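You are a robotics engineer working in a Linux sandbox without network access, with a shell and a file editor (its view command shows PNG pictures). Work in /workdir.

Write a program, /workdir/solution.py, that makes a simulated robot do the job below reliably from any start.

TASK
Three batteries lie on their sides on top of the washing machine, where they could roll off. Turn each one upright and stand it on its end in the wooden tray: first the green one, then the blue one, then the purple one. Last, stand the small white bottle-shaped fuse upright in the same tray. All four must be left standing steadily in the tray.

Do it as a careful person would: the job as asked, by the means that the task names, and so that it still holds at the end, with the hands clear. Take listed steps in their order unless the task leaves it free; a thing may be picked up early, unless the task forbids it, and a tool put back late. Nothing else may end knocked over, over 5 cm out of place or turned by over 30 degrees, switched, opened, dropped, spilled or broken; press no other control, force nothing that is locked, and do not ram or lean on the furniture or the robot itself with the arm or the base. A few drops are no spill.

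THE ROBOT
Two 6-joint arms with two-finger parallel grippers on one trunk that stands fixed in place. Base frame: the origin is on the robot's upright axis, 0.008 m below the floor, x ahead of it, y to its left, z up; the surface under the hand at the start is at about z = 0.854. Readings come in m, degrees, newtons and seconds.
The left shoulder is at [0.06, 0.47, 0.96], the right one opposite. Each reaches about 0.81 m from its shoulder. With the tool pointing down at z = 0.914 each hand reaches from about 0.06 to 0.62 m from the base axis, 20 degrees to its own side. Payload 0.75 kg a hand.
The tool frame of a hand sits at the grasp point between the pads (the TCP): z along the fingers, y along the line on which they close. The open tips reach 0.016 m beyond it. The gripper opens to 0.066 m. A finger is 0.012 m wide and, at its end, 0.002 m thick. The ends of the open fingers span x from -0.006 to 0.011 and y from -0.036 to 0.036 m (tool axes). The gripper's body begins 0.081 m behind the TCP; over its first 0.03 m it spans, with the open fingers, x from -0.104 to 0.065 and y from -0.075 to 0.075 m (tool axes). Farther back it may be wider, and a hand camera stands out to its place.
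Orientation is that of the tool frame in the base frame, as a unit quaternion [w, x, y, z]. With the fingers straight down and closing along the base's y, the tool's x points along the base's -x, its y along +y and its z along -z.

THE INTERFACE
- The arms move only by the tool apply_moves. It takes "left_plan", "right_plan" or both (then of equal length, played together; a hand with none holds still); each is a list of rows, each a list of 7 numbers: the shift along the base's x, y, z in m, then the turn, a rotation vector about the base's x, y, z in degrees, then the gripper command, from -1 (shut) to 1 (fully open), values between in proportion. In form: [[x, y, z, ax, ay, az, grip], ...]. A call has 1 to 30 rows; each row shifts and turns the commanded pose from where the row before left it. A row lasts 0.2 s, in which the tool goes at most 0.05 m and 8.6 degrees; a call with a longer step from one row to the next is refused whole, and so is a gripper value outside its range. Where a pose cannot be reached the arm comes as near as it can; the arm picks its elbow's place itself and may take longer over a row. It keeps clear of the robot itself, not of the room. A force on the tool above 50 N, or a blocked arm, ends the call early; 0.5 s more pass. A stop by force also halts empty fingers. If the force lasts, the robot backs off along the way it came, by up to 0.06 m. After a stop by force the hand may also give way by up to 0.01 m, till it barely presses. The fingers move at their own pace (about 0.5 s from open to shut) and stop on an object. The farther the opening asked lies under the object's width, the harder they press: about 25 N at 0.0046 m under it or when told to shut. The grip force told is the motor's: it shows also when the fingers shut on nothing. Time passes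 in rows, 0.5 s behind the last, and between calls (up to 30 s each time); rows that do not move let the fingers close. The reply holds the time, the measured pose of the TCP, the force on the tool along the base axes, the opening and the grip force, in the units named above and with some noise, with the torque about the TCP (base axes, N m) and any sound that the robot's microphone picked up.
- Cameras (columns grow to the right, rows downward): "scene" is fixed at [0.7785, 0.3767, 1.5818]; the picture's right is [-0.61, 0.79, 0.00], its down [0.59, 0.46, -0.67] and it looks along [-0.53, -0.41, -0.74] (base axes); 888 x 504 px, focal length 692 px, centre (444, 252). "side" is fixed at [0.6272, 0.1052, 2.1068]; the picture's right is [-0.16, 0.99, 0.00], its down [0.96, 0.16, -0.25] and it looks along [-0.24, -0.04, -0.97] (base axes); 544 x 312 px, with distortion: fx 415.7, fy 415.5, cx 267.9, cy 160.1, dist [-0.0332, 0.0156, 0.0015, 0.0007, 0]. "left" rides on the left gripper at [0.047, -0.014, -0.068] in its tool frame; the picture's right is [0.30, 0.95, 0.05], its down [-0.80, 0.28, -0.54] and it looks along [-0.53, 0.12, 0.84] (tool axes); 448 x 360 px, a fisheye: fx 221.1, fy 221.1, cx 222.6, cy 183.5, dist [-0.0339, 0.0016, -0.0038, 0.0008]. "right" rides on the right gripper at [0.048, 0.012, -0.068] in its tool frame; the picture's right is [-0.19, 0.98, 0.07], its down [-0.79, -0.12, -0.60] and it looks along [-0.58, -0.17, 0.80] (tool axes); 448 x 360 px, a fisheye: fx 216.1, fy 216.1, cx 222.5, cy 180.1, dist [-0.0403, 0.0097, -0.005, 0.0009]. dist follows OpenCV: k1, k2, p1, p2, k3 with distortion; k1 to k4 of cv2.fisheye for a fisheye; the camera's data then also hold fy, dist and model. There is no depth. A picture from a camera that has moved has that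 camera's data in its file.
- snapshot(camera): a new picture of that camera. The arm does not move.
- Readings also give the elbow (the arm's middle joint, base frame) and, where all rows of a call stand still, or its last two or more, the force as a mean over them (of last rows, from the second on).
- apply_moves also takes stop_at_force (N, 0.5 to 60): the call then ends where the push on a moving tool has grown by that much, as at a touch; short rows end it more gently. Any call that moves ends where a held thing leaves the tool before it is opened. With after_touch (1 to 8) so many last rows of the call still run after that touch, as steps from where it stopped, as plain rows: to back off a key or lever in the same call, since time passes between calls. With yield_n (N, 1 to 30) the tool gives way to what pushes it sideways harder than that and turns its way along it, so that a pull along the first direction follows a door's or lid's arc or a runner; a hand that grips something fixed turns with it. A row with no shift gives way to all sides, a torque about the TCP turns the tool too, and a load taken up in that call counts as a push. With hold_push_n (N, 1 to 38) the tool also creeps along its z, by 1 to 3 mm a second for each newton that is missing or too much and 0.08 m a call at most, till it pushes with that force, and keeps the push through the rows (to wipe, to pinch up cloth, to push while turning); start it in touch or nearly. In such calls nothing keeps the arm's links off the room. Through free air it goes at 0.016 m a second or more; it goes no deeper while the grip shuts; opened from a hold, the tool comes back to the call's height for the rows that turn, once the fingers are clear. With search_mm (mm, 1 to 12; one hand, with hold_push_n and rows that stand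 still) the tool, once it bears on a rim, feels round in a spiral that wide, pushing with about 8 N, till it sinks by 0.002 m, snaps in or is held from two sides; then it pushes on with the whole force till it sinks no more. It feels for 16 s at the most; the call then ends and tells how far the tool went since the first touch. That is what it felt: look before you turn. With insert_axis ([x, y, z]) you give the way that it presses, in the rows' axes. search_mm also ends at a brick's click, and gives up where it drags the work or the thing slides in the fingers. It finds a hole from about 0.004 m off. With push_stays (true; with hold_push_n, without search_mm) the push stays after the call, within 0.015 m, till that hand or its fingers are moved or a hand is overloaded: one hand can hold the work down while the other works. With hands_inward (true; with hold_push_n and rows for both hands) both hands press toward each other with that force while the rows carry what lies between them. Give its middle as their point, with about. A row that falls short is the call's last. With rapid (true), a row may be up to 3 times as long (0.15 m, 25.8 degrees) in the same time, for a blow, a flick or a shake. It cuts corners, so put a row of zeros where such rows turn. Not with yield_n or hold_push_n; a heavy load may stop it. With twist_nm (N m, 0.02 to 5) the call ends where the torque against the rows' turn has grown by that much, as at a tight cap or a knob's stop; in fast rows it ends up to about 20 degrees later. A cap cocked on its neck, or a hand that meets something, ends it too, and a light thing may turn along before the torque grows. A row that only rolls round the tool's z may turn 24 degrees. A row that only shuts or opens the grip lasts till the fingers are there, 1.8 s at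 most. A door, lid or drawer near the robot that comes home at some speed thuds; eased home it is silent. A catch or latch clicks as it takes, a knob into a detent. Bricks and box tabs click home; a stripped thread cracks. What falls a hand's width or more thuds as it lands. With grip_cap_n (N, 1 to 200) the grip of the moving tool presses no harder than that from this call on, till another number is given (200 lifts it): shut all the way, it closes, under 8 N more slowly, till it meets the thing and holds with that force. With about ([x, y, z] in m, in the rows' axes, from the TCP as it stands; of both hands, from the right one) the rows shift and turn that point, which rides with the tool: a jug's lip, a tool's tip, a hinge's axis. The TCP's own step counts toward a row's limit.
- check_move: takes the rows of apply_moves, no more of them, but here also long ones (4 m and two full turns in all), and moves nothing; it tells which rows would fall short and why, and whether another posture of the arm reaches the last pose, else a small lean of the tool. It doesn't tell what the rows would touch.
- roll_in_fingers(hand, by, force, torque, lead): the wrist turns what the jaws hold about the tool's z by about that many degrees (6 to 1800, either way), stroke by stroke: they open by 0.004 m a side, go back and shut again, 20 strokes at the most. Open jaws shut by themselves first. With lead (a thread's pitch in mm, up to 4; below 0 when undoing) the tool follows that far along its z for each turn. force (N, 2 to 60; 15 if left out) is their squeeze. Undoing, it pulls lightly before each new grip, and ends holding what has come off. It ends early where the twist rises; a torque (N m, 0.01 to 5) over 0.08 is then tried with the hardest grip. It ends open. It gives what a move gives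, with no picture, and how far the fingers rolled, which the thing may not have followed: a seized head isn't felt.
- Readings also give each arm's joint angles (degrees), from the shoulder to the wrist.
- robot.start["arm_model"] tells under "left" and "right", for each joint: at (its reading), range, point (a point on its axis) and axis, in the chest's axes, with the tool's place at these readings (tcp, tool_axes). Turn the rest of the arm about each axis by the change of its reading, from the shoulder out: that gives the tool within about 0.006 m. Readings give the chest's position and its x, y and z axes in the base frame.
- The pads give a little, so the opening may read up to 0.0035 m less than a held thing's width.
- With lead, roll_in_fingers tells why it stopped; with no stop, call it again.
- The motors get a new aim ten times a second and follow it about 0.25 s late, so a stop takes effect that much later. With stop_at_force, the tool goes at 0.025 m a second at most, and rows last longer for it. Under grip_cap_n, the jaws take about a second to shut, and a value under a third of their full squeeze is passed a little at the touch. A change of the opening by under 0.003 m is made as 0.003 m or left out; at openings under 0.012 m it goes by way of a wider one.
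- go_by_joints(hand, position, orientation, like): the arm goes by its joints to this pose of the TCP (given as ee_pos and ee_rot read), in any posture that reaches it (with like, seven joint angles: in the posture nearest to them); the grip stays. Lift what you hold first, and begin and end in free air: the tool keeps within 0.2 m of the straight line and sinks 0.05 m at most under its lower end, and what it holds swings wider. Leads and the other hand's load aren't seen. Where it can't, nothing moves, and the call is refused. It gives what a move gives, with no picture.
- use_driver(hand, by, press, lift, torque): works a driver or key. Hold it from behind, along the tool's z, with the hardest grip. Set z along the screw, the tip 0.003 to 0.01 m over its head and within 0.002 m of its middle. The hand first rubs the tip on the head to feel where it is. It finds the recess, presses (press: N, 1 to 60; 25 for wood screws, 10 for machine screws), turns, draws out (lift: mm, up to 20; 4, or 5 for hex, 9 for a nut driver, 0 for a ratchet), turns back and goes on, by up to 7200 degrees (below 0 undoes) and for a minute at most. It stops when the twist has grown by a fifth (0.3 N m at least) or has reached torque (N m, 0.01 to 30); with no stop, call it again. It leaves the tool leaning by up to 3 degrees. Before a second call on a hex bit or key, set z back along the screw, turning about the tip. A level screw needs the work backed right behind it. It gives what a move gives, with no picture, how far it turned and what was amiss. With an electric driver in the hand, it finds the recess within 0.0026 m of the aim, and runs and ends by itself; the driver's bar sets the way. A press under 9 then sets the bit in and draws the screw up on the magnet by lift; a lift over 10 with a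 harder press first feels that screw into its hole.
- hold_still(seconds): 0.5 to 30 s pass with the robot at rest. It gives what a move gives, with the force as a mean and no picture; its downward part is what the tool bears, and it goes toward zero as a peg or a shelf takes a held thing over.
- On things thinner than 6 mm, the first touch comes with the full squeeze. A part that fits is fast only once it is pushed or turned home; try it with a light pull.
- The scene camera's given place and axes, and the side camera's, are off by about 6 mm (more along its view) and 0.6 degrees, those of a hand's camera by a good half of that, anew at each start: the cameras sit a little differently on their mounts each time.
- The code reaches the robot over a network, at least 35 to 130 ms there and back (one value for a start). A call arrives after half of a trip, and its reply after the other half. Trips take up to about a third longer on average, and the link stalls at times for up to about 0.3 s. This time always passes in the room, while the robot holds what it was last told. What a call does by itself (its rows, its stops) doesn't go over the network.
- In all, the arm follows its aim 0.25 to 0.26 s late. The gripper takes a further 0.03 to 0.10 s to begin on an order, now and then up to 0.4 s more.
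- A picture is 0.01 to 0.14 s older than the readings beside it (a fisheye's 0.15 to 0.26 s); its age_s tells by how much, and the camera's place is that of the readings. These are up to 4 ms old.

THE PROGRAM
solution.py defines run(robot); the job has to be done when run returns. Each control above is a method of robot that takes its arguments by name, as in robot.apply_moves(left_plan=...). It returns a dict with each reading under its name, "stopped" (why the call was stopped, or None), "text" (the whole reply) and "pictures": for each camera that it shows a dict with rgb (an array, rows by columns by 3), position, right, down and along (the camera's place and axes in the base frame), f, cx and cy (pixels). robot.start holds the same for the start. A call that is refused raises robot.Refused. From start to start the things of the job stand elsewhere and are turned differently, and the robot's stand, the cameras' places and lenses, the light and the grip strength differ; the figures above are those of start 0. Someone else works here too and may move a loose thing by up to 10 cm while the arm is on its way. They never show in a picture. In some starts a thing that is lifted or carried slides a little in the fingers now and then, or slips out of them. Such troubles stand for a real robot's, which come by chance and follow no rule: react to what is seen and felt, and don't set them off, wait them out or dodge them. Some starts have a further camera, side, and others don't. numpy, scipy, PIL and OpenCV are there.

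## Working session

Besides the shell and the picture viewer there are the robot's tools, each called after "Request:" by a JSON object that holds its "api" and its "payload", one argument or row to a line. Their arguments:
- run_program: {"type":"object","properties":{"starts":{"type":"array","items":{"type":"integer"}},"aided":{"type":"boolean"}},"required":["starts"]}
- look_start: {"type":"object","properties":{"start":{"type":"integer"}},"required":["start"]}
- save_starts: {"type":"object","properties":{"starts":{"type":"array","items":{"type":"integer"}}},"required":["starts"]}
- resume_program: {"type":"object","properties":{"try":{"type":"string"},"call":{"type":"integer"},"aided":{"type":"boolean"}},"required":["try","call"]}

Start 0 reads:
time: 0.0
left_ee_pos: [0.3126, 0.1661, 1.0469]
left_ee_rot: [-0.004, 0.001, 1.0, 0.004]
left_wrist_force: [-0.5, 0.2, -0.3]
left_moment: [-0.03, 0.01, -0.02]
left_finger_gap: 0.0661
left_gripper_force: 0.1
left_joint angles: [50.3, 7.4, 0.0, 83.2, 0.1, 90.1, 50.1]
left_elbow: [0.122, 0.3948, 1.2499]
right_ee_pos: [0.3385, -0.1043, 1.0461]
right_ee_rot: [-0.005, 0.0, 1.0, -0.004]
right_wrist_force: [-0.4, 0.0, -0.4]
right_moment: [0.02, 0.01, 0.02]
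right_finger_gap: 0.0661
right_gripper_force: 0.2
right_joint angles: [52.7, 21.1, 0.0, 63.7, 0.2, 96.0, 52.6]
right_elbow: [0.1589, -0.3399, 1.218]
chest position: [-0.0002, -0.0001, 0.9599]
chest axes: [[1.0, 0.0, 0.0], [0.0, 1.0, 0.0], [0.0, 0.0, 1.0]]
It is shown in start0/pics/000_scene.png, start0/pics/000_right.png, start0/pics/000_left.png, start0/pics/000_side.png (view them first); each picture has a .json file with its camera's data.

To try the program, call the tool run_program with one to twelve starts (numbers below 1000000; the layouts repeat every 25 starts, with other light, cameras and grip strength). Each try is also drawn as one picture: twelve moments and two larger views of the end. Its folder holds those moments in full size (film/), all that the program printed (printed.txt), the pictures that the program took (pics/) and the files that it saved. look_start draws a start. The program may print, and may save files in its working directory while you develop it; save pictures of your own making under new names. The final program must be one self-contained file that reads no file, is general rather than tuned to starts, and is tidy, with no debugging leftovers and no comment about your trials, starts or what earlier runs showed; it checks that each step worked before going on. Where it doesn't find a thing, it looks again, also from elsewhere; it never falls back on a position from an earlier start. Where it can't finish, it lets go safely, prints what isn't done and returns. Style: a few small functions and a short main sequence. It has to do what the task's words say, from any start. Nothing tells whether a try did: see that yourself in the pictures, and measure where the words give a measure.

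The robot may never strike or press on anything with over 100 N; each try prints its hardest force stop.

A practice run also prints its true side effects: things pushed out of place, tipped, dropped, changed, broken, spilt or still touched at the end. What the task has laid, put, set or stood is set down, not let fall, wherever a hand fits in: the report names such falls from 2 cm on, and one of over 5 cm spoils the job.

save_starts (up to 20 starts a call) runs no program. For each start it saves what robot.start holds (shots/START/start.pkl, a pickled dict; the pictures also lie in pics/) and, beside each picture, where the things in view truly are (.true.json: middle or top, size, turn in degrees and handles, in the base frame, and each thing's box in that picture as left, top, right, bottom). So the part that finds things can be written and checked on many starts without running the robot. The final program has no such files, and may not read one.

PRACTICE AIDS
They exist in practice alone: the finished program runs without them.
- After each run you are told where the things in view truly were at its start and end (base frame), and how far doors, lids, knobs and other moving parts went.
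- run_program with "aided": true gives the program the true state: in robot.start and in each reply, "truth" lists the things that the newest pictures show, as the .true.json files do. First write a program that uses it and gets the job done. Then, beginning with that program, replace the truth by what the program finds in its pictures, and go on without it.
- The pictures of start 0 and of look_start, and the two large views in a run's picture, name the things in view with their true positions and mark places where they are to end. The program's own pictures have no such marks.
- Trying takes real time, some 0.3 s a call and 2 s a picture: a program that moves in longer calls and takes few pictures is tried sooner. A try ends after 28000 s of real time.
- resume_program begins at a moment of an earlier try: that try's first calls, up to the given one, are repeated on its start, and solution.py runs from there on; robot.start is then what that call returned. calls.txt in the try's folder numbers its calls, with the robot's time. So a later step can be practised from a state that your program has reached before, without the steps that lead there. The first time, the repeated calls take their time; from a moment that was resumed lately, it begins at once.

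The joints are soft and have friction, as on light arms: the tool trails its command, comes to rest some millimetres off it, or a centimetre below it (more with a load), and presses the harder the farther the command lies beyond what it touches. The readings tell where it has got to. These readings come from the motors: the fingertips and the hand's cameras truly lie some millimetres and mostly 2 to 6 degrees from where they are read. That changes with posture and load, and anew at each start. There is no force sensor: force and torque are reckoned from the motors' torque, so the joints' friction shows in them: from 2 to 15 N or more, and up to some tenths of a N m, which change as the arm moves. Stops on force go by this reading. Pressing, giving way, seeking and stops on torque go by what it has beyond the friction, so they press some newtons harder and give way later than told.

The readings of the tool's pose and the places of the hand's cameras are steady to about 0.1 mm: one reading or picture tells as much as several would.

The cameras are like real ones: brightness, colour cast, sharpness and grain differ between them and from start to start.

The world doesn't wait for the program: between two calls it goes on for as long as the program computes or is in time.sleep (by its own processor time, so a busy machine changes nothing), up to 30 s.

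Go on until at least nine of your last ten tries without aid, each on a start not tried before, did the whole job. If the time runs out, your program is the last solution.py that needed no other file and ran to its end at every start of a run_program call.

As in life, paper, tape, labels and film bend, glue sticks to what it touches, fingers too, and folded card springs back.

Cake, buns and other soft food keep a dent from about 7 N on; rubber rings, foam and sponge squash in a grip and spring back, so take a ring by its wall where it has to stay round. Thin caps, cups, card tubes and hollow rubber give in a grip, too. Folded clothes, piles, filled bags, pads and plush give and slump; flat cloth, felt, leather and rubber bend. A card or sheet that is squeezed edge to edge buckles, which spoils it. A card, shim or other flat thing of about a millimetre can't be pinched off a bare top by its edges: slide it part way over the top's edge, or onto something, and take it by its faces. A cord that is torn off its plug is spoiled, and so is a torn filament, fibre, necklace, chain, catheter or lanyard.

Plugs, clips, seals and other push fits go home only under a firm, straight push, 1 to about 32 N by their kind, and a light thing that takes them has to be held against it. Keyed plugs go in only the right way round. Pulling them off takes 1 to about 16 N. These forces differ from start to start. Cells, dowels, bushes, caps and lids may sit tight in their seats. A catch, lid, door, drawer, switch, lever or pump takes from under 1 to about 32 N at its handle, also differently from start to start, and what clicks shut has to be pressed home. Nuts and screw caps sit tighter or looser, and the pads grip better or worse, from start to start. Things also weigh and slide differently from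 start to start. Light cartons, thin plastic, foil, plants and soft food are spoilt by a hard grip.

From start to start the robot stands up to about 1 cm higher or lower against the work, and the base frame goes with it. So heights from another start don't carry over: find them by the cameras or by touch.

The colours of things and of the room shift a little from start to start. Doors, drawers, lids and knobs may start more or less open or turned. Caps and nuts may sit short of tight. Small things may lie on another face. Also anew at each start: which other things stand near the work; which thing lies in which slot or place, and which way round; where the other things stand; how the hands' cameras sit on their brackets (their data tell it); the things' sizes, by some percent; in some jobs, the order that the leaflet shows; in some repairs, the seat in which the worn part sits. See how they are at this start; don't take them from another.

```bash
cd /workdir; ls -laR . | head -50; cat start0/pics/*.json; nproc; python3 -c "import cv2, scipy, numpy; print(cv2.__version__, scipy.__version__, numpy.__version__)"
```

```text
.:
total 16
drwxr-xr-x  4 agent agent 4096 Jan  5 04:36 .
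drwxr-xr-x 22 root  root  4096 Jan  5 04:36 ..
drwxr-xr-x  2 agent agent 4096 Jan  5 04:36 pics
drwxr-xr-x  3 agent agent 4096 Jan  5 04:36 start0

./pics:
total 8
drwxr-xr-x 2 agent agent 4096 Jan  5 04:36 .
drwxr-xr-x 4 agent agent 4096 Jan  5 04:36 ..

./start0:
total 12
drwxr-xr-x 3 agent agent 4096 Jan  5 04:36 .
drwxr-xr-x 4 agent agent 4096 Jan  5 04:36 ..
drwxr-xr-x 2 agent agent 4096 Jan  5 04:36 pics

./start0/pics:
total 1280
drwxr-xr-x 2 agent agent   4096 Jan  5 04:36 .
drwxr-xr-x 3 agent agent   4096 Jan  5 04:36 ..
-rw-r--r-- 1 agent agent    275 Jan  1  1970 000_left.json
-rw-r--r-- 1 agent agent 211954 Jan  1  1970 000_left.png
-rw-r--r-- 1 agent agent    275 Jan  1  1970 000_right.json
-rw-r--r-- 1 agent agent 246358 Jan  1  1970 000_right.png
-rw-r--r-- 1 agent agent    197 Jan  1  1970 000_scene.json
-rw-r--r-- 1 agent agent 592438 Jan  1  1970 000_scene.png
-rw-r--r-- 1 agent agent    275 Jan  1  1970 000_side.json
-rw-r--r-- 1 agent agent 226057 Jan  1  1970 000_side.png
{"position": [0.2669, 0.1517, 1.1149], "right": [-0.2937, 0.9551, -0.0384], "down": [0.8014, 0.2679, 0.5348], "along": [0.521, 0.1263, -0.8441], "f": 221.1, "cx": 222.6, "cy": 183.5, "fy": 221.1, "dist": [-0.0339, 0.0016, -0.0038, 0.0008], "model": "fisheye", "age_s": 0.183}{"position": [0.2913, -0.0902, 1.1141], "right": [0.195, 0.9776, -0.079], "down": [0.7976, -0.1112, 0.5928], "along": [0.5708, -0.1786, -0.8015], "f": 216.1, "cx": 222.5, "cy": 180.1, "fy": 216.1, "dist": [-0.0403, 0.0097, -0.005, 0.0009], "model": "fisheye", "age_s": 0.218}{"position": [0.7785, 0.3767, 1.5818], "right": [-0.6123, 0.7906, 0.0], "down": [0.5882, 0.4556, -0.6682], "along": [-0.5282, -0.4092, -0.744], "f": 692.4, "cx": 444.0, "cy": 252.0, "age_s": 0.041}{"position": [0.6272, 0.1052, 2.1068], "right":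 [-0.1624, 0.9867, 0.0], "down": [0.956, 0.1573, -0.2476], "along": [-0.2443, -0.0402, -0.9689], "f": 415.7, "cx": 267.9, "cy": 160.1, "fy": 415.5, "dist": [-0.0332, 0.0156, 0.0015, 0.0007, 0], "model": "radial", "age_s": 0.046}2
4.12.0 1.16.1 2.3.5
```

View /workdir/start0/pics/000_scene.png

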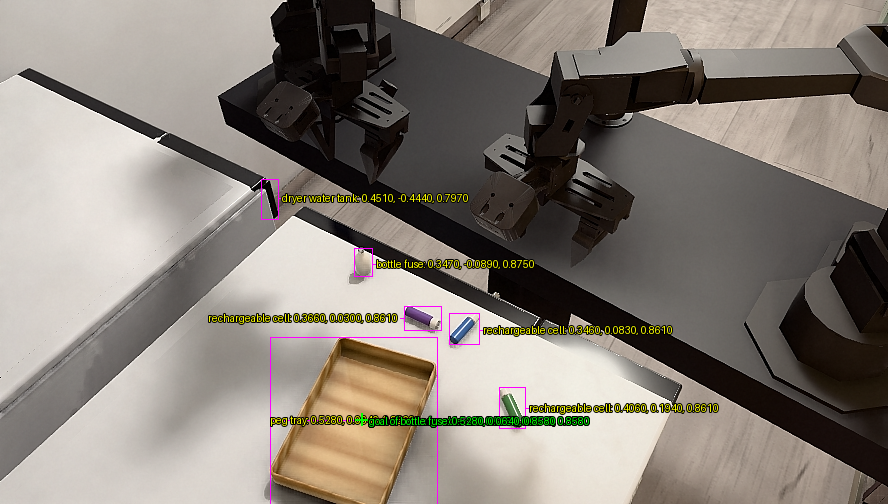

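View /workdir/start0/pics/000_right.png

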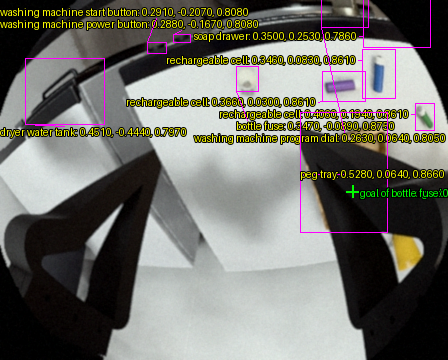

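View /workdir/start0/pics/000_left.png

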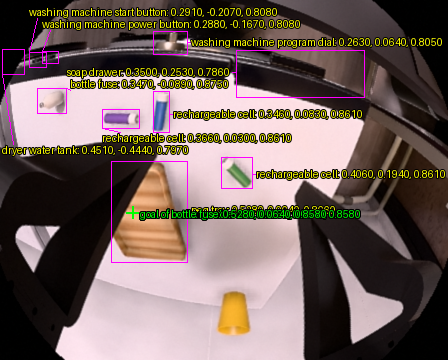

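View /workdir/start0/pics/000_side.png

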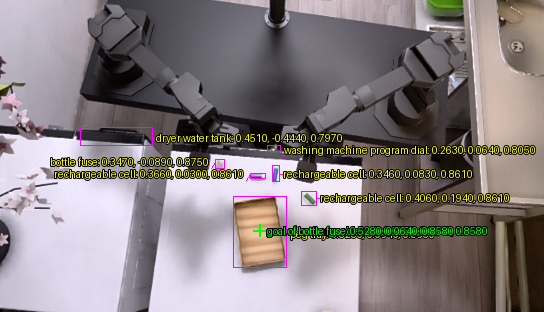

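Request:
{"api": "save_starts", "payload": {
  "starts": [0,1,2,3,4,5,6,7,8,9,10,11,12,13,14,15,16,17,18,19]
}}

```text
shots/0: start.pkl, pics/000_scene.true.json, pics/000_right.true.json, pics/000_left.true.json, pics/000_side.true.json
shots/1: start.pkl, pics/000_scene.true.json, pics/000_right.true.json, pics/000_left.true.json, pics/000_side.true.json
shots/2: start.pkl, pics/000_scene.true.json, pics/000_right.true.json, pics/000_left.true.json, pics/000_side.true.json
shots/3: start.pkl, pics/000_scene.true.json, pics/000_right.true.json, pics/000_left.true.json, pics/000_side.true.json
shots/4: start.pkl, pics/000_scene.true.json, pics/000_right.true.json, pics/000_left.true.json, pics/000_side.true.json
shots/5: start.pkl, pics/000_scene.true.json, pics/000_right.true.json, pics/000_left.true.json, pics/000_side.true.json
shots/6: start.pkl, pics/000_scene.true.json, pics/000_right.true.json, pics/000_left.true.json, pics/000_side.true.json
shots/7: start.pkl, pics/000_scene.true.json, pics/000_right.true.json, pics/000_left.true.json, pics/000_side.true.json
shots/8: start.pkl, pics/000_scene.true.json, pics/000_right.true.json, pics/000_left.true.json, pics/000_side.true.json
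shots/9: start.pkl, pics/000_scene.true.json, pics/000_right.true.json, pics/000_left.true.json, pics/000_side.true.json
shots/10: start.pkl, pics/000_scene.true.json, pics/000_right.true.json, pics/000_left.true.json, pics/000_side.true.json
shots/11: start.pkl, pics/000_scene.true.json, pics/000_right.true.json, pics/000_left.true.json, pics/000_side.true.json
shots/12: start.pkl, pics/000_scene.true.json, pics/000_right.true.json, pics/000_left.true.json, pics/000_side.true.json
shots/13: start.pkl, pics/000_scene.true.json, pics/000_right.true.json, pics/000_left.true.json, pics/000_side.true.json
shots/14: start.pkl, pics/000_scene.true.json, pics/000_right.true.json, pics/000_left.true.json, pics/000_side.true.json
shots/15: start.pkl, pics/000_scene.true.json, pics/000_right.true.json, pics/000_left.true.json, pics/000_side.true.json
shots/16: start.pkl, pics/000_scene.true.json, pics/000_right.true.json, pics/000_left.true.json, pics/000_side.true.json
shots/17: start.pkl, pics/000_scene.true.json, pics/000_right.true.json, pics/000_left.true.json, pics/000_side.true.json
shots/18: start.pkl, pics/000_scene.true.json, pics/000_right.true.json, pics/000_left.true.json, pics/000_side.true.json
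shots/19: start.pkl, pics/000_scene.true.json, pics/000_right.true.json, pics/000_left.true.json, pics/000_side.true.json
```

```bash
cd /workdir; ls shots/0 shots/0/pics; cat shots/0/pics/000_scene.true.json; echo; cat shots/0/pics/000_side.true.json; echo; python3 -c "
import pickle
s=pickle.load(open('shots/0/start.pkl','rb'))
for k,v in s.items():
    if k=='pictures':
        for c,p in v.items(): print(c,{a:(b if a!='rgb' else b.shape) for a,b in p.items()})
    else: print(k,':',v)
"
```

```text
shots/0:
pics
start.pkl

shots/0/pics:
000_left.json
000_left.png
000_left.true.json
000_right.json
000_right.png
000_right.true.json
000_scene.json
000_scene.png
000_scene.true.json
000_side.json
000_side.png
000_side.true.json
{"time_s": 0.0, "things": [{"name": "rechargeable cell", "centre": [0.406, 0.194, 0.861], "size": [0.014, 0.049, 0.014], "yaw": -34.0, "tilt": 0, "foot_top_z": [0.854, 0.868], "box": [499, 387, 525, 428]}, {"name": "peg tray", "top": [0.528, 0.064, 0.858], "size": [0.114, 0.174], "yaw": -71.0}, {"name": "rechargeable cell", "centre": [0.346, 0.083, 0.861], "size": [0.014, 0.049, 0.014], "yaw": -90.0, "tilt": 0, "foot_top_z": [0.854, 0.868], "box": [449, 313, 479, 344]}, {"name": "rechargeable cell", "centre": [0.366, 0.03, 0.861], "size": [0.014, 0.049, 0.014], "yaw": -173.0, "tilt": 0, "foot_top_z": [0.854, 0.868], "box": [404, 306, 441, 330]}, {"name": "bottle fuse", "centre": [0.347, -0.089, 0.875], "size": [0.022, 0.022, 0.042], "yaw": 13.0, "tilt": 0, "foot_top_z": [0.854, 0.896], "box": [354, 248, 372, 276]}, {"name": "washing machine power button", "centre": [0.288, -0.167, 0.808], "handles": [[0.284, -0.167, 0.808]], "moves": "slides", "axis": [1.0, 0.08, 0.0], "now": -0.0, "shut_open": [0.0, 0.003]}, {"name": "washing machine start button",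 "centre": [0.291, -0.207, 0.808], "handles": [[0.288, -0.207, 0.808]], "moves": "slides", "axis": [1.0, 0.08, 0.0], "now": -0.0, "shut_open": [0.0, 0.003]}, {"name": "washing machine program dial", "centre": [0.263, 0.064, 0.805], "handles": [[0.255, 0.063, 0.805]], "moves": "turns", "axis": [1.0, 0.08, 0.0], "pivot": [0.273, 0.065, 0.805], "now": -24.0, "shut_open": [-120.0, 120.0]}, {"name": "soap drawer", "centre": [0.35, 0.253, 0.786], "handles": [[0.245, 0.248, 0.78]], "moves": "slides", "axis": [-1.0, -0.08, 0.0], "now": 0.0, "shut_open": [0.0, 0.19]}, {"name": "peg tray", "centre": [0.528, 0.064, 0.866], "size": [0.13, 0.19, 0.025], "yaw": -71.0, "tilt": 0, "foot_top_z": [0.854, 0.879], "box": [270, 337, 437, 504]}, {"name": "dryer water tank", "centre": [0.451, -0.444, 0.797], "size": [0.214, 0.386, 0.082], "yaw": -85.0, "tilt": 0, "foot_top_z": [0.756, 0.838], "handles": [[0.267, -0.46, 0.784]], "box": [261, 179, 278, 219]}]}
{"time_s": 0.0, "things": [{"name": "rechargeable cell", "centre": [0.406, 0.194, 0.861], "size": [0.014, 0.049, 0.014], "yaw": -34.0, "tilt": 0, "foot_top_z": [0.854, 0.868], "box": [301, 191, 316, 205]}, {"name": "peg tray", "top": [0.528, 0.064, 0.858], "size": [0.114, 0.174], "yaw": -71.0}, {"name": "rechargeable cell", "centre": [0.346, 0.083, 0.861], "size": [0.014, 0.049, 0.014], "yaw": -90.0, "tilt": 0, "foot_top_z": [0.854, 0.868], "box": [272, 165, 279, 181]}, {"name": "rechargeable cell", "centre": [0.366, 0.03, 0.861], "size": [0.014, 0.049, 0.014], "yaw": -173.0, "tilt": 0, "foot_top_z": [0.854, 0.868], "box": [250, 173, 265, 178]}, {"name": "bottle fuse", "centre": [0.347, -0.089, 0.875], "size": [0.022, 0.022, 0.042], "yaw": 13.0, "tilt": 0, "foot_top_z": [0.854, 0.896], "box": [215, 159, 224, 168]}, {"name": "washing machine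 power button", "centre": [0.288, -0.167, 0.808], "handles": [[0.284, -0.167, 0.808]], "moves": "slides", "axis": [1.0, 0.08, 0.0], "now": -0.0, "shut_open": [0.0, 0.003]}, {"name": "washing machine start button", "centre": [0.291, -0.207, 0.808], "handles": [[0.288, -0.207, 0.808]], "moves": "slides", "axis": [1.0, 0.08, 0.0], "now": -0.0, "shut_open": [0.0, 0.003]}, {"name": "washing machine program dial", "centre": [0.263, 0.064, 0.805], "handles": [[0.255, 0.063, 0.805]], "moves": "turns", "axis": [1.0, 0.08, 0.0], "pivot": [0.273, 0.065, 0.805], "now": -24.0, "shut_open": [-120.0, 120.0], "box": [267, 145, 280, 151]}, {"name": "soap drawer", "centre": [0.35, 0.253, 0.786], "handles": [[0.245, 0.248, 0.78]], "moves": "slides", "axis": [-1.0, -0.08, 0.0], "now": 0.0, "shut_open": [0.0, 0.19]}, {"name": "peg tray", "centre": [0.528, 0.064, 0.866], "size": [0.13, 0.19, 0.025], "yaw": -71.0, "tilt": 0, "foot_top_z": [0.854, 0.879], "box": [233, 196, 286, 267]}, {"name": "dryer water tank", "centre": [0.451, -0.444, 0.797], "size": [0.214, 0.386, 0.082], "yaw": -85.0, "tilt": 0, "foot_top_z": [0.756, 0.838], "handles": [[0.267, -0.46, 0.784]], "box": [80, 127, 152, 145]}]}
stopped : None
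text : time: 0.0
left_ee_pos: [0.3126, 0.1661, 1.0469]
left_ee_rot: [-0.004, 0.001, 1.0, 0.004]
left_wrist_force: [-0.5, 0.2, -0.3]
left_moment: [-0.03, 0.01, -0.02]
left_finger_gap: 0.0661
left_gripper_force: 0.1
left_joint angles: [50.3, 7.4, 0.0, 83.2, 0.1, 90.1, 50.1]
left_elbow: [0.122, 0.3948, 1.2499]
right_ee_pos: [0.3385, -0.1043, 1.0461]
right_ee_rot: [-0.005, 0.0, 1.0, -0.004]
right_wrist_force: [-0.4, 0.0, -0.4]
right_moment: [0.02, 0.01, 0.02]
right_finger_gap: 0.0661
right_gripper_force: 0.2
right_joint angles: [52.7, 21.1, 0.0, 63.7, 0.2, 96.0, 52.6]
right_elbow: [0.1589, -0.3399, 1.218]
chest position: [-0.0002, -0.0001, 0.9599]
chest axes: [[1.0, 0.0, 0.0], [0.0, 1.0, 0.0], [0.0, 0.0, 1.0]]
time : 0.0
left_ee_pos : [0.3126, 0.1661, 1.0469]
left_ee_rot : [-0.004, 0.001, 1.0, 0.004]
left_wrist_force : [-0.5, 0.2, -0.3]
left_moment : [-0.03, 0.01, -0.02]
left_finger_gap : 0.0661
left_gripper_force : 0.1
left_joint angles : [50.3, 7.4, 0.0, 83.2, 0.1, 90.1, 50.1]
left_elbow : [0.122, 0.3948, 1.2499]
right_ee_pos : [0.3385, -0.1043, 1.0461]
right_ee_rot : [-0.005, 0.0, 1.0, -0.004]
right_wrist_force : [-0.4, 0.0, -0.4]
right_moment : [0.02, 0.01, 0.02]
right_finger_gap : 0.0661
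right_gripper_force : 0.2
right_joint angles : [52.7, 21.1, 0.0, 63.7, 0.2, 96.0, 52.6]
right_elbow : [0.1589, -0.3399, 1.218]
chest position : [-0.0002, -0.0001, 0.9599]
chest axes : [[1.0, 0.0, 0.0], [0.0, 1.0, 0.0], [0.0, 0.0, 1.0]]
scene {'position': array([0.7785, 0.3767, 1.5818]), 'right': array([-0.6123,  0.7906,  0.    ]), 'down': array([ 0.5882,  0.4556, -0.6682]), 'along': array([-0.5282, -0.4092, -0.744 ]), 'f': 692.4, 'cx': 444.0, 'cy': 252.0, 'age_s': 0.041, 'rgb': (504, 888, 3)}
right {'position': array([ 0.2913, -0.0902,  1.1141]), 'right': array([ 0.195 ,  0.9776, -0.079 ]), 'down': array([ 0.7976, -0.1112,  0.5928]), 'along': array([ 0.5708, -0.1786, -0.8015]), 'f': 216.1, 'cx': 222.5, 'cy': 180.1, 'fy': 216.1, 'dist': array([-0.0403,  0.0097, -0.005 ,  0.0009]), 'model': 'fisheye', 'age_s': 0.218, 'rgb': (360, 448, 3)}
left {'position': array([0.2669, 0.1517, 1.1149]), 'right': array([-0.2937,  0.9551, -0.0384]), 'down': array([0.8014, 0.2679, 0.5348]), 'along': array([ 0.521 ,  0.1263, -0.8441]), 'f': 221.1, 'cx': 222.6, 'cy': 183.5, 'fy': 221.1, 'dist': array([-0.0339,  0.0016, -0.0038,  0.0008]), 'model': 'fisheye', 'age_s': 0.183, 'rgb': (360, 448, 3)}
side {'position': array([0.6272, 0.1052, 2.1068]), 'right': array([-0.1624,  0.9867,  0.    ]), 'down': array([ 0.956 ,  0.1573, -0.2476]), 'along': array([-0.2443, -0.0402, -0.9689]), 'f': 415.7, 'cx': 267.9, 'cy': 160.1, 'fy': 415.5, 'dist': array([-0.0332,  0.0156,  0.0015,  0.0007,  0.    ]), 'model': 'radial', 'age_s': 0.046, 'rgb': (312, 544, 3)}
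arm_model : {'left': {'at': [50.26, 7.4, 0.0, 83.23, 0.07, 90.12, 50.14], 'range': [[-175.0, 175.0], [-104.0, 70.0], [0.0, 0.0], [2.0, 178.0], [-175.0, 175.0], [-105.0, 126.0], [-175.0, 175.0]], 'point': [[0.06, 0.47, -0.048], [0.06, 0.47, 0.0], [0.06, 0.47, 0.0], [0.1225, 0.3949, 0.2898], [0.2503, 0.2411, 0.2876], [0.3143, 0.1642, 0.2865], [0.3133, 0.1652, 0.1818]], 'axis': [[0.0, 0.0, -1.0], [0.7689, 0.6394, 0.0], [0.0, 0.0, 0.0], [0.7689, 0.6394, 0.0], [-0.6393, 0.7689, 0.011], [0.7689, 0.6394, -0.0012], [0.0093, -0.0092, 0.9999]], 'slides': [False, False, False, False, False, False, False], 'tcp': [0.3125, 0.1661, 0.0868], 'tool_axes': [[-1.0, 0.0011, 0.0085], [0.0012, 1.0, 0.0092], [-0.0085, 0.0092, -0.9999]]}, 'right': {'at': [52.66, 21.11, 0.0, 63.67, 0.18, 96.0, 52.59], 'range': [[-175.0, 175.0], [-104.0, 70.0], [0.0, 0.0], [2.0, 178.0], [-175.0, 175.0], [-105.0, 126.0], [-175.0, 175.0]], 'point': [[0.06, -0.47, -0.0481], [0.06, -0.47, 0.0], [0.06, -0.47, 0.0], [0.1592, -0.3399, 0.2584], [0.28, -0.1816, 0.2766], [0.3404, -0.1024, 0.2857], [0.3393, -0.1033, 0.181]], 'axis': [[0.0, 0.0, 1.0], [-0.795, 0.6066, 0.0], [0.0, 0.0, 0.0], [-0.795, 0.6066, 0.0], [0.604, 0.7917, 0.0911], [-0.7952, 0.6063, 0.0031], [-0.0106, -0.0089, -0.9999]], 'slides': [False, False, False, False, False, False, False], 'tcp': [0.3384, -0.1042, 0.086], 'tool_axes': [[-1.0, -0.0007, 0.0099], [-0.0007, 1.0, -0.0089], [-0.0099, -0.0089, -0.9999]]}}
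```

```bash
cd /workdir; mkdir -p dev; cat > dev/list.py <<'E'
import pickle,json,glob,os,sys
import numpy as np
for i in sorted(int(x) for x in os.listdir('shots')):
    s=pickle.load(open(f'shots/{i}/start.pkl','rb'))
    print(i,list(s['pictures']),'L',s['left_ee_pos'],'R',s['right_ee_pos'],'cam',s['pictures']['scene']['position'],s['pictures']['scene']['f'],s['pictures']['scene']['rgb'].shape, s['pictures']['scene'].get('model'), s['chest position'], s['arm_model']['left']['point'][1])
    seen=set()
    for f in sorted(glob.glob(f'shots/{i}/pics/*.true.json'),key=lambda x:'scene' not in x):
        for t in json.load(open(f))['things']:
            k=(t['name'],tuple(t.get('centre',t.get('top'))))
            if k in seen: continue
            seen.add(k)
            if 'washing' in t['name'] or 'soap drawer' in t['name'] or 'dryer' in t['name']: continue
            print('    ',os.path.basename(f)[4:9],t['name'],k[1],t.get('size'),t.get('yaw'),t.get('tilt'),t.get('foot_top_z'))
E
python3 dev/list.py
cat > dev/mont.py <<'E'
import sys,cv2,numpy as np
def mont(files,cols,out,scale=1.0,labels=None):
    ims=[cv2.imread(f) if isinstance(f,str) else f for f in files]
    h=max(i.shape[0] for i in ims); w=max(i.shape[1] for i in ims)
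    rows=(len(ims)+cols-1)//cols
    M=np.zeros((rows*h,cols*w,3),np.uint8)
    for k,i in enumerate(ims):
        i=i.copy()
        if labels: cv2.putText(i,str(labels[k]),(5,22),0,0.7,(0,0,255),2)
        M[k//cols*h:k//cols*h+i.shape[0],k%cols*w:k%cols*w+i.shape[1]]=i
    cv2.imwrite(out,cv2.resize(M,None,fx=scale,fy=scale,interpolation=cv2.INTER_AREA if scale<1 else cv2.INTER_CUBIC))
if __name__=='__main__':
    mont(sys.argv[4:],int(sys.argv[2]),sys.argv[1],float(sys.argv[3]),['/'.join(x.split('/')[-3::2]) for x in sys.argv[4:]])
E
python3 dev/mont.py pics/a.png 3 0.7 shots/{1..9}/pics/000_scene.png
python3 dev/mont.py pics/b.png 3 0.7 shots/{10..19}/pics/000_scene.png
```

```text
0 ['scene', 'right', 'left', 'side'] L [0.3126, 0.1661, 1.0469] R [0.3385, -0.1043, 1.0461] cam [0.7785 0.3767 1.5818] 692.4 (504, 888, 3) None [-0.0002, -0.0001, 0.9599] [0.06, 0.47, 0.0]
     scene rechargeable cell (0.406, 0.194, 0.861) [0.014, 0.049, 0.014] -34.0 0 [0.854, 0.868]
     scene peg tray (0.528, 0.064, 0.858) [0.114, 0.174] -71.0 None None
     scene rechargeable cell (0.346, 0.083, 0.861) [0.014, 0.049, 0.014] -90.0 0 [0.854, 0.868]
     scene rechargeable cell (0.366, 0.03, 0.861) [0.014, 0.049, 0.014] -173.0 0 [0.854, 0.868]
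     scene bottle fuse (0.347, -0.089, 0.875) [0.022, 0.022, 0.042] 13.0 0 [0.854, 0.896]
     scene peg tray (0.528, 0.064, 0.866) [0.13, 0.19, 0.025] -71.0 0 [0.854, 0.879]
1 ['scene', 'right', 'left', 'side'] L [0.2864, 0.2089, 1.1098] R [0.2851, -0.0541, 1.0464] cam [0.6553 0.4531 1.6375] 692.4 (504, 888, 3) None [0.0, -0.0, 0.9601] [0.06, 0.47, 0.0]
     scene rechargeable cell (0.45, 0.246, 0.862) [0.014, 0.049, 0.014] 90.0 0 [0.855, 0.869]
     scene peg tray (0.547, 0.039, 0.859) [0.114, 0.174] -109.0 None None
     scene rechargeable cell (0.381, 0.039, 0.862) [0.014, 0.049, 0.014] 158.0 0 [0.855, 0.869]
     scene rechargeable cell (0.438, 0.168, 0.862) [0.014, 0.049, 0.014] -156.0 0 [0.855, 0.869]
     scene bottle fuse (0.495, -0.097, 0.876) [0.022, 0.022, 0.042] 126.0 0 [0.855, 0.897]
     scene peg tray (0.547, 0.039, 0.867) [0.13, 0.19, 0.025] -109.0 0 [0.855, 0.88]
     scene beaker (0.673, 0.27, 0.902) [0.076, 0.076, 0.095] 40.0 0 [0.855, 0.95]
2 ['scene', 'right', 'left', 'side'] L [0.3072, 0.1768, 1.0663] R [0.2713, -0.1022, 1.0648] cam [0.7582 0.1911 1.6397] 585.8 (504, 888, 3) None [0.0, -0.0, 0.9601] [0.06, 0.47, 0.0]
     scene rechargeable cell (0.395, 0.177, 0.857) [0.014, 0.049, 0.014] -163.0 0 [0.85, 0.864]
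     scene peg tray (0.498, 0.043, 0.853) [0.114, 0.174] -98.0 None None
     scene rechargeable cell (0.331, -0.086, 0.857) [0.014, 0.049, 0.014] 30.0 0 [0.85, 0.864]
     scene rechargeable cell (0.313, 0.03, 0.857) [0.014, 0.049, 0.014] -131.0 0 [0.85, 0.864]
     scene bottle fuse (0.402, -0.052, 0.871) [0.022, 0.022, 0.042] -176.0 0 [0.85, 0.892]
     scene peg tray (0.498, 0.043, 0.862) [0.13, 0.19, 0.025] -98.0 0 [0.85, 0.875]
     scene beaker (0.703, 0.219, 0.897) [0.076, 0.076, 0.095] 106.0 0 [0.85, 0.945]
3 ['scene', 'right', 'left', 'side'] L [0.3428, 0.09, 1.0375] R [0.3025, -0.743, 1.0631] cam [0.2693 0.3527 1.7401] 479.7 (504, 888, 3) None [-0.0001, 0.0001, 0.96] [0.06, 0.47, 0.0]
     scene rechargeable cell (0.498, -0.192, 0.853) [0.014, 0.049, 0.014] 96.0 0 [0.845, 0.86]
     scene peg tray (0.66, -0.081, 0.849) [0.114, 0.174] -109.0 None None
     scene rechargeable cell (0.466, 0.017, 0.853) [0.014, 0.049, 0.014] 88.0 0 [0.845, 0.86]
     scene rechargeable cell (0.511, 0.191, 0.853) [0.014, 0.049, 0.014] 163.0 0 [0.845, 0.86]
     scene bottle fuse (0.625, -0.183, 0.866) [0.022, 0.022, 0.042] -128.0 0 [0.845, 0.887]
     scene artificial blossom tree (0.562, -0.666, 1.472) [0.775, 0.695, 1.254] -96.0 0 [0.845, 2.099]
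     scene peg tray (0.66, -0.081, 0.858) [0.13, 0.19, 0.025] -109.0 0 [0.845, 0.87]
4 ['scene', 'right', 'left', 'side'] L [0.3241, 0.1434, 1.0417] R [0.2708, -0.1039, 1.0933] cam [ 0.8194 -0.3432  1.5006] 555.9 (504, 888, 3) None [0.0, -0.0, 0.96] [0.06, 0.47, 0.0]
     scene rechargeable cell (0.367, -0.054, 0.857) [0.014, 0.049, 0.014] 15.0 0 [0.849, 0.864]
     scene peg tray (0.538, 0.009, 0.853) [0.114, 0.174] -84.0 None None
     scene rechargeable cell (0.339, 0.246, 0.857) [0.014, 0.049, 0.014] -69.0 0 [0.849, 0.864]
     scene rechargeable cell (0.426, 0.15, 0.857) [0.014, 0.049, 0.014] 48.0 0 [0.849, 0.864]
     scene bottle fuse (0.45, -0.1, 0.87) [0.022, 0.022, 0.042] 107.0 0 [0.849, 0.891]
     scene peg tray (0.538, 0.009, 0.862) [0.13, 0.19, 0.025] -84.0 0 [0.849, 0.874]
     scene beaker (0.712, 0.147, 0.897) [0.076, 0.076, 0.095] -179.0 0 [0.849, 0.945]
5 ['scene', 'right', 'left', 'side'] L [0.3013, 0.1864, 1.1071] R [0.2866, -0.0405, 1.0379] cam [0.6949 0.4701 1.5998] 662.2 (504, 888, 3) None [0.0001, 0.0001, 0.96] [0.06, 0.47, 0.0]
     scene rechargeable cell (0.414, 0.224, 0.854) [0.014, 0.049, 0.014] 81.0 0 [0.847, 0.861]
     scene peg tray (0.529, 0.12, 0.851) [0.114, 0.174] -101.0 None None
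     scene rechargeable cell (0.41, 0.302, 0.854) [0.014, 0.049, 0.014] 91.0 0 [0.847, 0.861]
     scene rechargeable cell (0.422, -0.005, 0.854) [0.014, 0.049, 0.014] -161.0 0 [0.847, 0.861]
     scene bottle fuse (0.458, -0.055, 0.868) [0.022, 0.022, 0.042] -144.0 0 [0.847, 0.889]
     scene peg tray (0.529, 0.12, 0.859) [0.13, 0.19, 0.025] -101.0 0 [0.847, 0.872]
6 ['scene', 'right', 'left', 'side'] L [0.3425, 0.2415, 1.0868] R [0.2849, -0.052, 1.043] cam [ 0.8318 -0.1744  1.5733] 571.0 (504, 888, 3) None [0.0001, -0.0002, 0.96] [0.06, 0.47, 0.0]
     scene rechargeable cell (0.401, 0.068, 0.859) [0.014, 0.049, 0.014] 46.0 0 [0.852, 0.866]
     scene peg tray (0.538, 0.083, 0.855) [0.114, 0.174] -97.0 None None
     scene rechargeable cell (0.371, 0.013, 0.859) [0.014, 0.049, 0.014] -13.0 0 [0.852, 0.866]
     scene rechargeable cell (0.391, 0.206, 0.859) [0.014, 0.049, 0.014] 94.0 0 [0.852, 0.866]
     scene bottle fuse (0.447, -0.037, 0.873) [0.022, 0.022, 0.042] 29.0 0 [0.852, 0.894]
     scene beaker (0.613, 0.305, 0.899) [0.076, 0.076, 0.095] 61.0 0 [0.852, 0.947]
     scene peg tray (0.538, 0.083, 0.864) [0.13, 0.19, 0.025] -97.0 0 [0.852, 0.877]
7 ['scene', 'right', 'left', 'side'] L [0.3292, 0.13, 1.0417] R [0.3313, -0.1242, 1.0409] cam [0.7125 0.411  1.5538] 692.4 (504, 888, 3) None [-0.0, -0.0001, 0.9599] [0.06, 0.47, 0.0]
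     scene rechargeable cell (0.451, 0.135, 0.856) [0.014, 0.049, 0.014] 84.0 0 [0.849, 0.864]
     scene peg tray (0.537, 0.038, 0.853) [0.114, 0.174] -90.0 None None
     scene recycling stand (-2.098, -1.514, 0.353) [0.74, 0.35, 0.7] -89.0 0 [0.003, 0.703]
     scene rechargeable cell (0.365, -0.094, 0.856) [0.014, 0.049, 0.014] 179.0 0 [0.849, 0.864]
     scene rechargeable cell (0.366, 0.046, 0.856) [0.014, 0.049, 0.014] -143.0 0 [0.849, 0.864]
     scene bottle fuse (0.408, -0.013, 0.87) [0.022, 0.022, 0.042] -73.0 0 [0.849, 0.891]
     scene peg tray (0.537, 0.038, 0.861) [0.13, 0.19, 0.025] -90.0 0 [0.849, 0.874]
     scene beaker (0.692, 0.244, 0.897) [0.076, 0.076, 0.095] 56.0 0 [0.849, 0.944]
8 ['scene', 'right', 'left', 'side'] L [0.3715, 0.2466, 1.0439] R [0.2894, -0.018, 1.0411] cam [ 0.8076 -0.3427  1.4542] 627.1 (504, 888, 3) None [0.0001, 0.0001, 0.96] [0.06, 0.47, 0.0]
     scene rechargeable cell (0.377, 0.192, 0.857) [0.014, 0.049, 0.014] -65.0 0 [0.85, 0.865]
     scene peg tray (0.543, 0.096, 0.854) [0.114, 0.174] -74.0 None None
     scene rechargeable cell (0.407, 0.254, 0.857) [0.014, 0.049, 0.014] 162.0 0 [0.85, 0.865]
     scene rechargeable cell (0.379, 0.085, 0.857) [0.014, 0.049, 0.014] 115.0 0 [0.85, 0.865]
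     scene bottle fuse (0.548, -0.001, 0.871) [0.022, 0.022, 0.042] 11.0 0 [0.85, 0.892]
     scene peg tray (0.543, 0.096, 0.863) [0.13, 0.19, 0.025] -74.0 0 [0.85, 0.875]
     scene lid (0.693, 0.311, 1.099) [0.05, 0.05, 0.036] -135.0 0 [1.081, 1.117]
     scene fabric softener (0.693, 0.311, 0.982) [0.112, 0.066, 0.263] -135.0 0 [0.85, 1.113]
9 ['scene', 'right', 'left', 'side'] L [0.3532, 0.2818, 1.0816] R [0.2892, -0.0051, 1.0293] cam [0.2723 0.8104 1.4363] 692.4 (504, 888, 3) None [-0.0002, 0.0002, 0.9598] [0.06, 0.47, 0.0]
     scene rechargeable cell (0.41, 0.241, 0.846) [0.014, 0.049, 0.014] -147.0 0 [0.839, 0.853]
     scene peg tray (0.515, 0.126, 0.842) [0.114, 0.174] -75.0 None None
     scene rechargeable cell (0.343, 0.039, 0.846) [0.014, 0.049, 0.014] -5.0 0 [0.839, 0.853]
     scene rechargeable cell (0.401, 0.353, 0.846) [0.014, 0.049, 0.014] -130.0 0 [0.839, 0.853]
     scene bottle fuse (0.353, -0.022, 0.86) [0.022, 0.022, 0.042] -61.0 0 [0.839, 0.881]
     scene gel for burns tube (0.586, 0.339, 0.895) [0.04, 0.026, 0.112] -52.0 0 [0.839, 0.951]
     scene peg tray (0.515, 0.126, 0.851) [0.13, 0.19, 0.025] -75.0 0 [0.839, 0.864]
10 ['scene', 'right', 'left', 'side'] L [0.3167, 0.1588, 1.0714] R [0.3958, -0.4705, 1.0676] cam [0.7099 0.3388 1.6302] 692.4 (504, 888, 3) None [0.0001, -0.0, 0.9601] [0.06, 0.47, 0.0]
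     scene rechargeable cell (0.409, 0.053, 0.856) [0.014, 0.049, 0.014] -108.0 0 [0.848, 0.863]
     scene peg tray (0.545, -0.029, 0.852) [0.114, 0.174] -98.0 None None
     scene rechargeable cell (0.422, -0.111, 0.856) [0.014, 0.049, 0.014] 109.0 0 [0.848, 0.863]
     scene rechargeable cell (0.394, 0.194, 0.856) [0.014, 0.049, 0.014] 59.0 0 [0.848, 0.863]
     scene bottle fuse (0.405, -0.072, 0.869) [0.022, 0.022, 0.042] -141.0 0 [0.848, 0.89]
     scene peg tray (0.545, -0.029, 0.861) [0.13, 0.19, 0.025] -98.0 0 [0.848, 0.873]
     scene artificial blossom tree (0.465, -0.618, 1.475) [0.775, 0.695, 1.254] -96.0 0 [0.848, 2.102]
11 ['scene', 'right', 'left', 'side'] L [0.4354, 0.416, 1.0845] R [0.2897, -0.0132, 1.0356] cam [ 0.7907 -0.2681  1.5379] 580.1 (504, 888, 3) None [-0.0001, -0.0001, 0.96] [0.06, 0.47, 0.0]
     scene rechargeable cell (0.357, 0.279, 0.853) [0.014, 0.049, 0.014] 157.0 0 [0.846, 0.86]
     scene peg tray (0.535, 0.075, 0.849) [0.114, 0.174] -68.0 None None
     scene rechargeable cell (0.371, 0.079, 0.853) [0.014, 0.049, 0.014] -136.0 0 [0.846, 0.86]
     scene rechargeable cell (0.393, 0.198, 0.853) [0.014, 0.049, 0.014] -165.0 0 [0.846, 0.86]
     scene bottle fuse (0.365, -0.017, 0.867) [0.022, 0.022, 0.042] -50.0 0 [0.846, 0.888]
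     scene peg tray (0.535, 0.075, 0.858) [0.13, 0.19, 0.025] -68.0 0 [0.846, 0.871]
     scene lid (0.778, 0.231, 1.035) [0.057, 0.057, 0.052] -133.0 0 [1.009, 1.061]
     scene furniture polish can (0.778, 0.231, 0.943) [0.057, 0.057, 0.195] -133.0 0 [0.846, 1.041]
12 ['scene', 'right', 'left', 'side'] L [0.3074, 0.1776, 1.0908] R [0.2865, -0.0441, 1.0459] cam [0.8185 0.3829 1.5966] 641.9 (504, 888, 3) None [0.0001, 0.0, 0.9601] [0.06, 0.47, 0.0]
     scene rechargeable cell (0.449, 0.298, 0.862) [0.014, 0.049, 0.014] 179.0 0 [0.854, 0.869]
     scene peg tray (0.536, 0.061, 0.858) [0.114, 0.174] -83.0 None None
     scene rechargeable cell (0.384, 0.216, 0.862) [0.014, 0.049, 0.014] 78.0 0 [0.854, 0.869]
     scene rechargeable cell (0.366, -0.071, 0.862) [0.014, 0.049, 0.014] -136.0 0 [0.854, 0.869]
     scene bottle fuse (0.564, -0.09, 0.875) [0.022, 0.022, 0.042] -95.0 0 [0.854, 0.896]
     scene peg tray (0.536, 0.061, 0.867) [0.13, 0.19, 0.025] -83.0 0 [0.854, 0.879]
13 ['scene', 'right', 'left', 'side'] L [0.3397, 0.245, 1.0909] R [0.3329, -0.1211, 1.0434] cam [ 0.7759 -0.3959  1.5132] 575.5 (504, 888, 3) None [0.0, 0.0001, 0.9599] [0.06, 0.47, 0.0]
     scene rechargeable cell (0.437, -0.046, 0.859) [0.014, 0.049, 0.014] 38.0 0 [0.851, 0.866]
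     scene peg tray (0.608, 0.047, 0.855) [0.114, 0.174] -92.0 None None
     scene rechargeable cell (0.419, 0.293, 0.859) [0.014, 0.049, 0.014] 100.0 0 [0.851, 0.866]
     scene rechargeable cell (0.452, 0.121, 0.859) [0.014, 0.049, 0.014] -144.0 0 [0.851, 0.866]
     scene bottle fuse (0.564, -0.045, 0.872) [0.022, 0.022, 0.042] -100.0 0 [0.851, 0.893]
     scene peg tray (0.608, 0.047, 0.864) [0.13, 0.19, 0.025] -92.0 0 [0.851, 0.876]
     scene beaker (0.704, 0.275, 0.899) [0.076, 0.076, 0.095] -78.0 0 [0.851, 0.947]
14 ['scene', 'right', 'left', 'side'] L [0.277, 0.0878, 1.0664] R [0.2639, -0.1214, 1.0739] cam [0.8138 0.3117 1.5886] 653.3 (504, 888, 3) None [0.0, 0.0, 0.96] [0.06, 0.47, 0.0]
     scene rechargeable cell (0.392, -0.156, 0.855) [0.014, 0.049, 0.014] 111.0 0 [0.848, 0.863]
     scene peg tray (0.541, -0.043, 0.852) [0.114, 0.174] -91.0 None None
     scene rechargeable cell (0.47, 0.075, 0.855) [0.014, 0.049, 0.014] 170.0 0 [0.848, 0.863]
     scene rechargeable cell (0.469, 0.203, 0.855) [0.014, 0.049, 0.014] -81.0 0 [0.848, 0.863]
     scene bottle fuse (0.496, -0.163, 0.869) [0.022, 0.022, 0.042] 26.0 0 [0.848, 0.89]
     scene peg tray (0.541, -0.043, 0.861) [0.13, 0.19, 0.025] -91.0 0 [0.848, 0.873]
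15 ['scene', 'right', 'left', 'side'] L [0.308, 0.1758, 1.1078] R [0.3396, -0.0991, 1.0445] cam [0.7758 0.3881 1.5947] 673.6 (504, 888, 3) None [-0.0, -0.0, 0.9602] [0.06, 0.47, 0.0]
     scene rechargeable cell (0.385, 0.178, 0.86) [0.014, 0.049, 0.014] 53.0 0 [0.853, 0.867]
     scene peg tray (0.561, 0.083, 0.856) [0.114, 0.174] -94.0 None None
     scene rechargeable cell (0.397, 0.05, 0.86) [0.014, 0.049, 0.014] -172.0 0 [0.853, 0.867]
     scene rechargeable cell (0.375, 0.253, 0.86) [0.014, 0.049, 0.014] 57.0 0 [0.853, 0.867]
     scene bottle fuse (0.432, -0.107, 0.874) [0.022, 0.022, 0.042] -158.0 0 [0.853, 0.895]
     scene peg tray (0.561, 0.083, 0.865) [0.13, 0.19, 0.025] -94.0 0 [0.853, 0.878]
     scene box of plasters (0.647, 0.304, 0.905) [0.072, 0.026, 0.105] -30.0 0 [0.853, 0.958]
     scene lid (0.771, -0.134, 0.968) [0.104, 0.104, 0.009] 162.0 0 [0.964, 0.973]
     scene stain powder tub (0.771, -0.134, 0.911) [0.097, 0.097, 0.117] 162.0 0 [0.853, 0.969]
16 ['scene', 'right', 'left', 'side'] L [0.3434, 0.2391, 1.0683] R [0.2799, -0.075, 1.0741] cam [0.3606 0.763  1.4441] 692.4 (504, 888, 3) None [-0.0001, 0.0, 0.96] [0.06, 0.47, 0.0]
     scene rechargeable cell (0.38, 0.285, 0.856) [0.014, 0.049, 0.014] -114.0 0 [0.849, 0.864]
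     scene peg tray (0.548, 0.091, 0.853) [0.114, 0.174] -75.0 None None
     scene rechargeable cell (0.386, -0.053, 0.856) [0.014, 0.049, 0.014] 130.0 0 [0.849, 0.864]
     scene rechargeable cell (0.372, 0.165, 0.856) [0.014, 0.049, 0.014] -56.0 0 [0.849, 0.864]
     scene bottle fuse (0.514, -0.03, 0.87) [0.022, 0.022, 0.042] -128.0 0 [0.849, 0.891]
     scene peg tray (0.548, 0.091, 0.862) [0.13, 0.19, 0.025] -75.0 0 [0.849, 0.874]
17 ['scene', 'right', 'left', 'side'] L [0.3888, 0.2886, 1.0549] R [0.2876, -0.038, 1.0536] cam [0.0314 0.3822 1.6443] 692.4 (504, 888, 3) None [-0.0001, -0.0001, 0.9601] [0.06, 0.47, 0.0]
     scene rechargeable cell (0.39, 0.11, 0.845) [0.014, 0.049, 0.014] -175.0 0 [0.838, 0.852]
     scene peg tray (0.594, 0.041, 0.841) [0.114, 0.174] -100.0 None None
     scene rechargeable cell (0.459, 0.294, 0.845) [0.014, 0.049, 0.014] -70.0 0 [0.838, 0.852]
     scene rechargeable cell (0.448, 0.084, 0.845) [0.014, 0.049, 0.014] 149.0 0 [0.838, 0.852]
     scene bottle fuse (0.436, -0.036, 0.859) [0.022, 0.022, 0.042] -114.0 0 [0.838, 0.88]
     scene lid (0.625, 0.238, 1.027) [0.057, 0.057, 0.052] 120.0 0 [1.001, 1.053]
     scene furniture polish can (0.625, 0.238, 0.935) [0.057, 0.057, 0.195] 120.0 0 [0.838, 1.033]
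     scene peg tray (0.594, 0.041, 0.85) [0.13, 0.19, 0.025] -100.0 0 [0.838, 0.863]
18 ['scene', 'right', 'left', 'side'] L [0.2696, 0.1083, 1.0844] R [0.3673, -0.2005, 1.0386] cam [0.7208 0.3977 1.5427] 692.4 (504, 888, 3) None [-0.0, -0.0, 0.9601] [0.06, 0.47, 0.0]
     scene rechargeable cell (0.483, 0.113, 0.853) [0.014, 0.049, 0.014] -78.0 0 [0.846, 0.861]
     scene peg tray (0.574, -0.069, 0.85) [0.114, 0.174] -86.0 None None
     scene rechargeable cell (0.547, 0.032, 0.853) [0.014, 0.049, 0.014] -96.0 0 [0.846, 0.861]
     scene rechargeable cell (0.527, -0.178, 0.853) [0.014, 0.049, 0.014] 48.0 0 [0.846, 0.861]
     scene bottle fuse (0.437, -0.171, 0.867) [0.022, 0.022, 0.042] 96.0 0 [0.846, 0.888]
     scene peg tray (0.574, -0.069, 0.859) [0.13, 0.19, 0.025] -86.0 0 [0.846, 0.871]
     scene box of plasters (0.786, -0.214, 0.899) [0.072, 0.026, 0.105] -128.0 0 [0.846, 0.951]
19 ['scene', 'right', 'left', 'side'] L [0.3212, 0.1508, 1.0415] R [0.3412, -0.0951, 1.0409] cam [0.7548 0.3382 1.63  ] 588.5 (504, 888, 3) None [0.0001, -0.0001, 0.9599] [0.06, 0.47, 0.0]
     scene rechargeable cell (0.381, 0.137, 0.856) [0.014, 0.049, 0.014] -134.0 0 [0.849, 0.864]
     scene peg tray (0.551, 0.036, 0.853) [0.114, 0.174] -91.0 None None
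     scene rechargeable cell (0.389, -0.124, 0.856) [0.014, 0.049, 0.014] -5.0 0 [0.849, 0.864]
     scene rechargeable cell (0.496, 0.243, 0.856) [0.014, 0.049, 0.014] -102.0 0 [0.849, 0.864]
     scene bottle fuse (0.429, -0.118, 0.87) [0.022, 0.022, 0.042] -148.0 0 [0.849, 0.891]
     scene peg tray (0.551, 0.036, 0.861) [0.13, 0.19, 0.025] -91.0 0 [0.849, 0.874]
     scene beaker (0.704, 0.213, 0.897) [0.076, 0.076, 0.095] -27.0 0 [0.849, 0.944]
     scene lid (0.747, -0.163, 0.972) [0.111, 0.111, 0.009] -76.0 0 [0.967, 0.977]
     scene stain powder tub (0.747, -0.163, 0.911) [0.102, 0.102, 0.124] -76.0 0 [0.849, 0.973]
```

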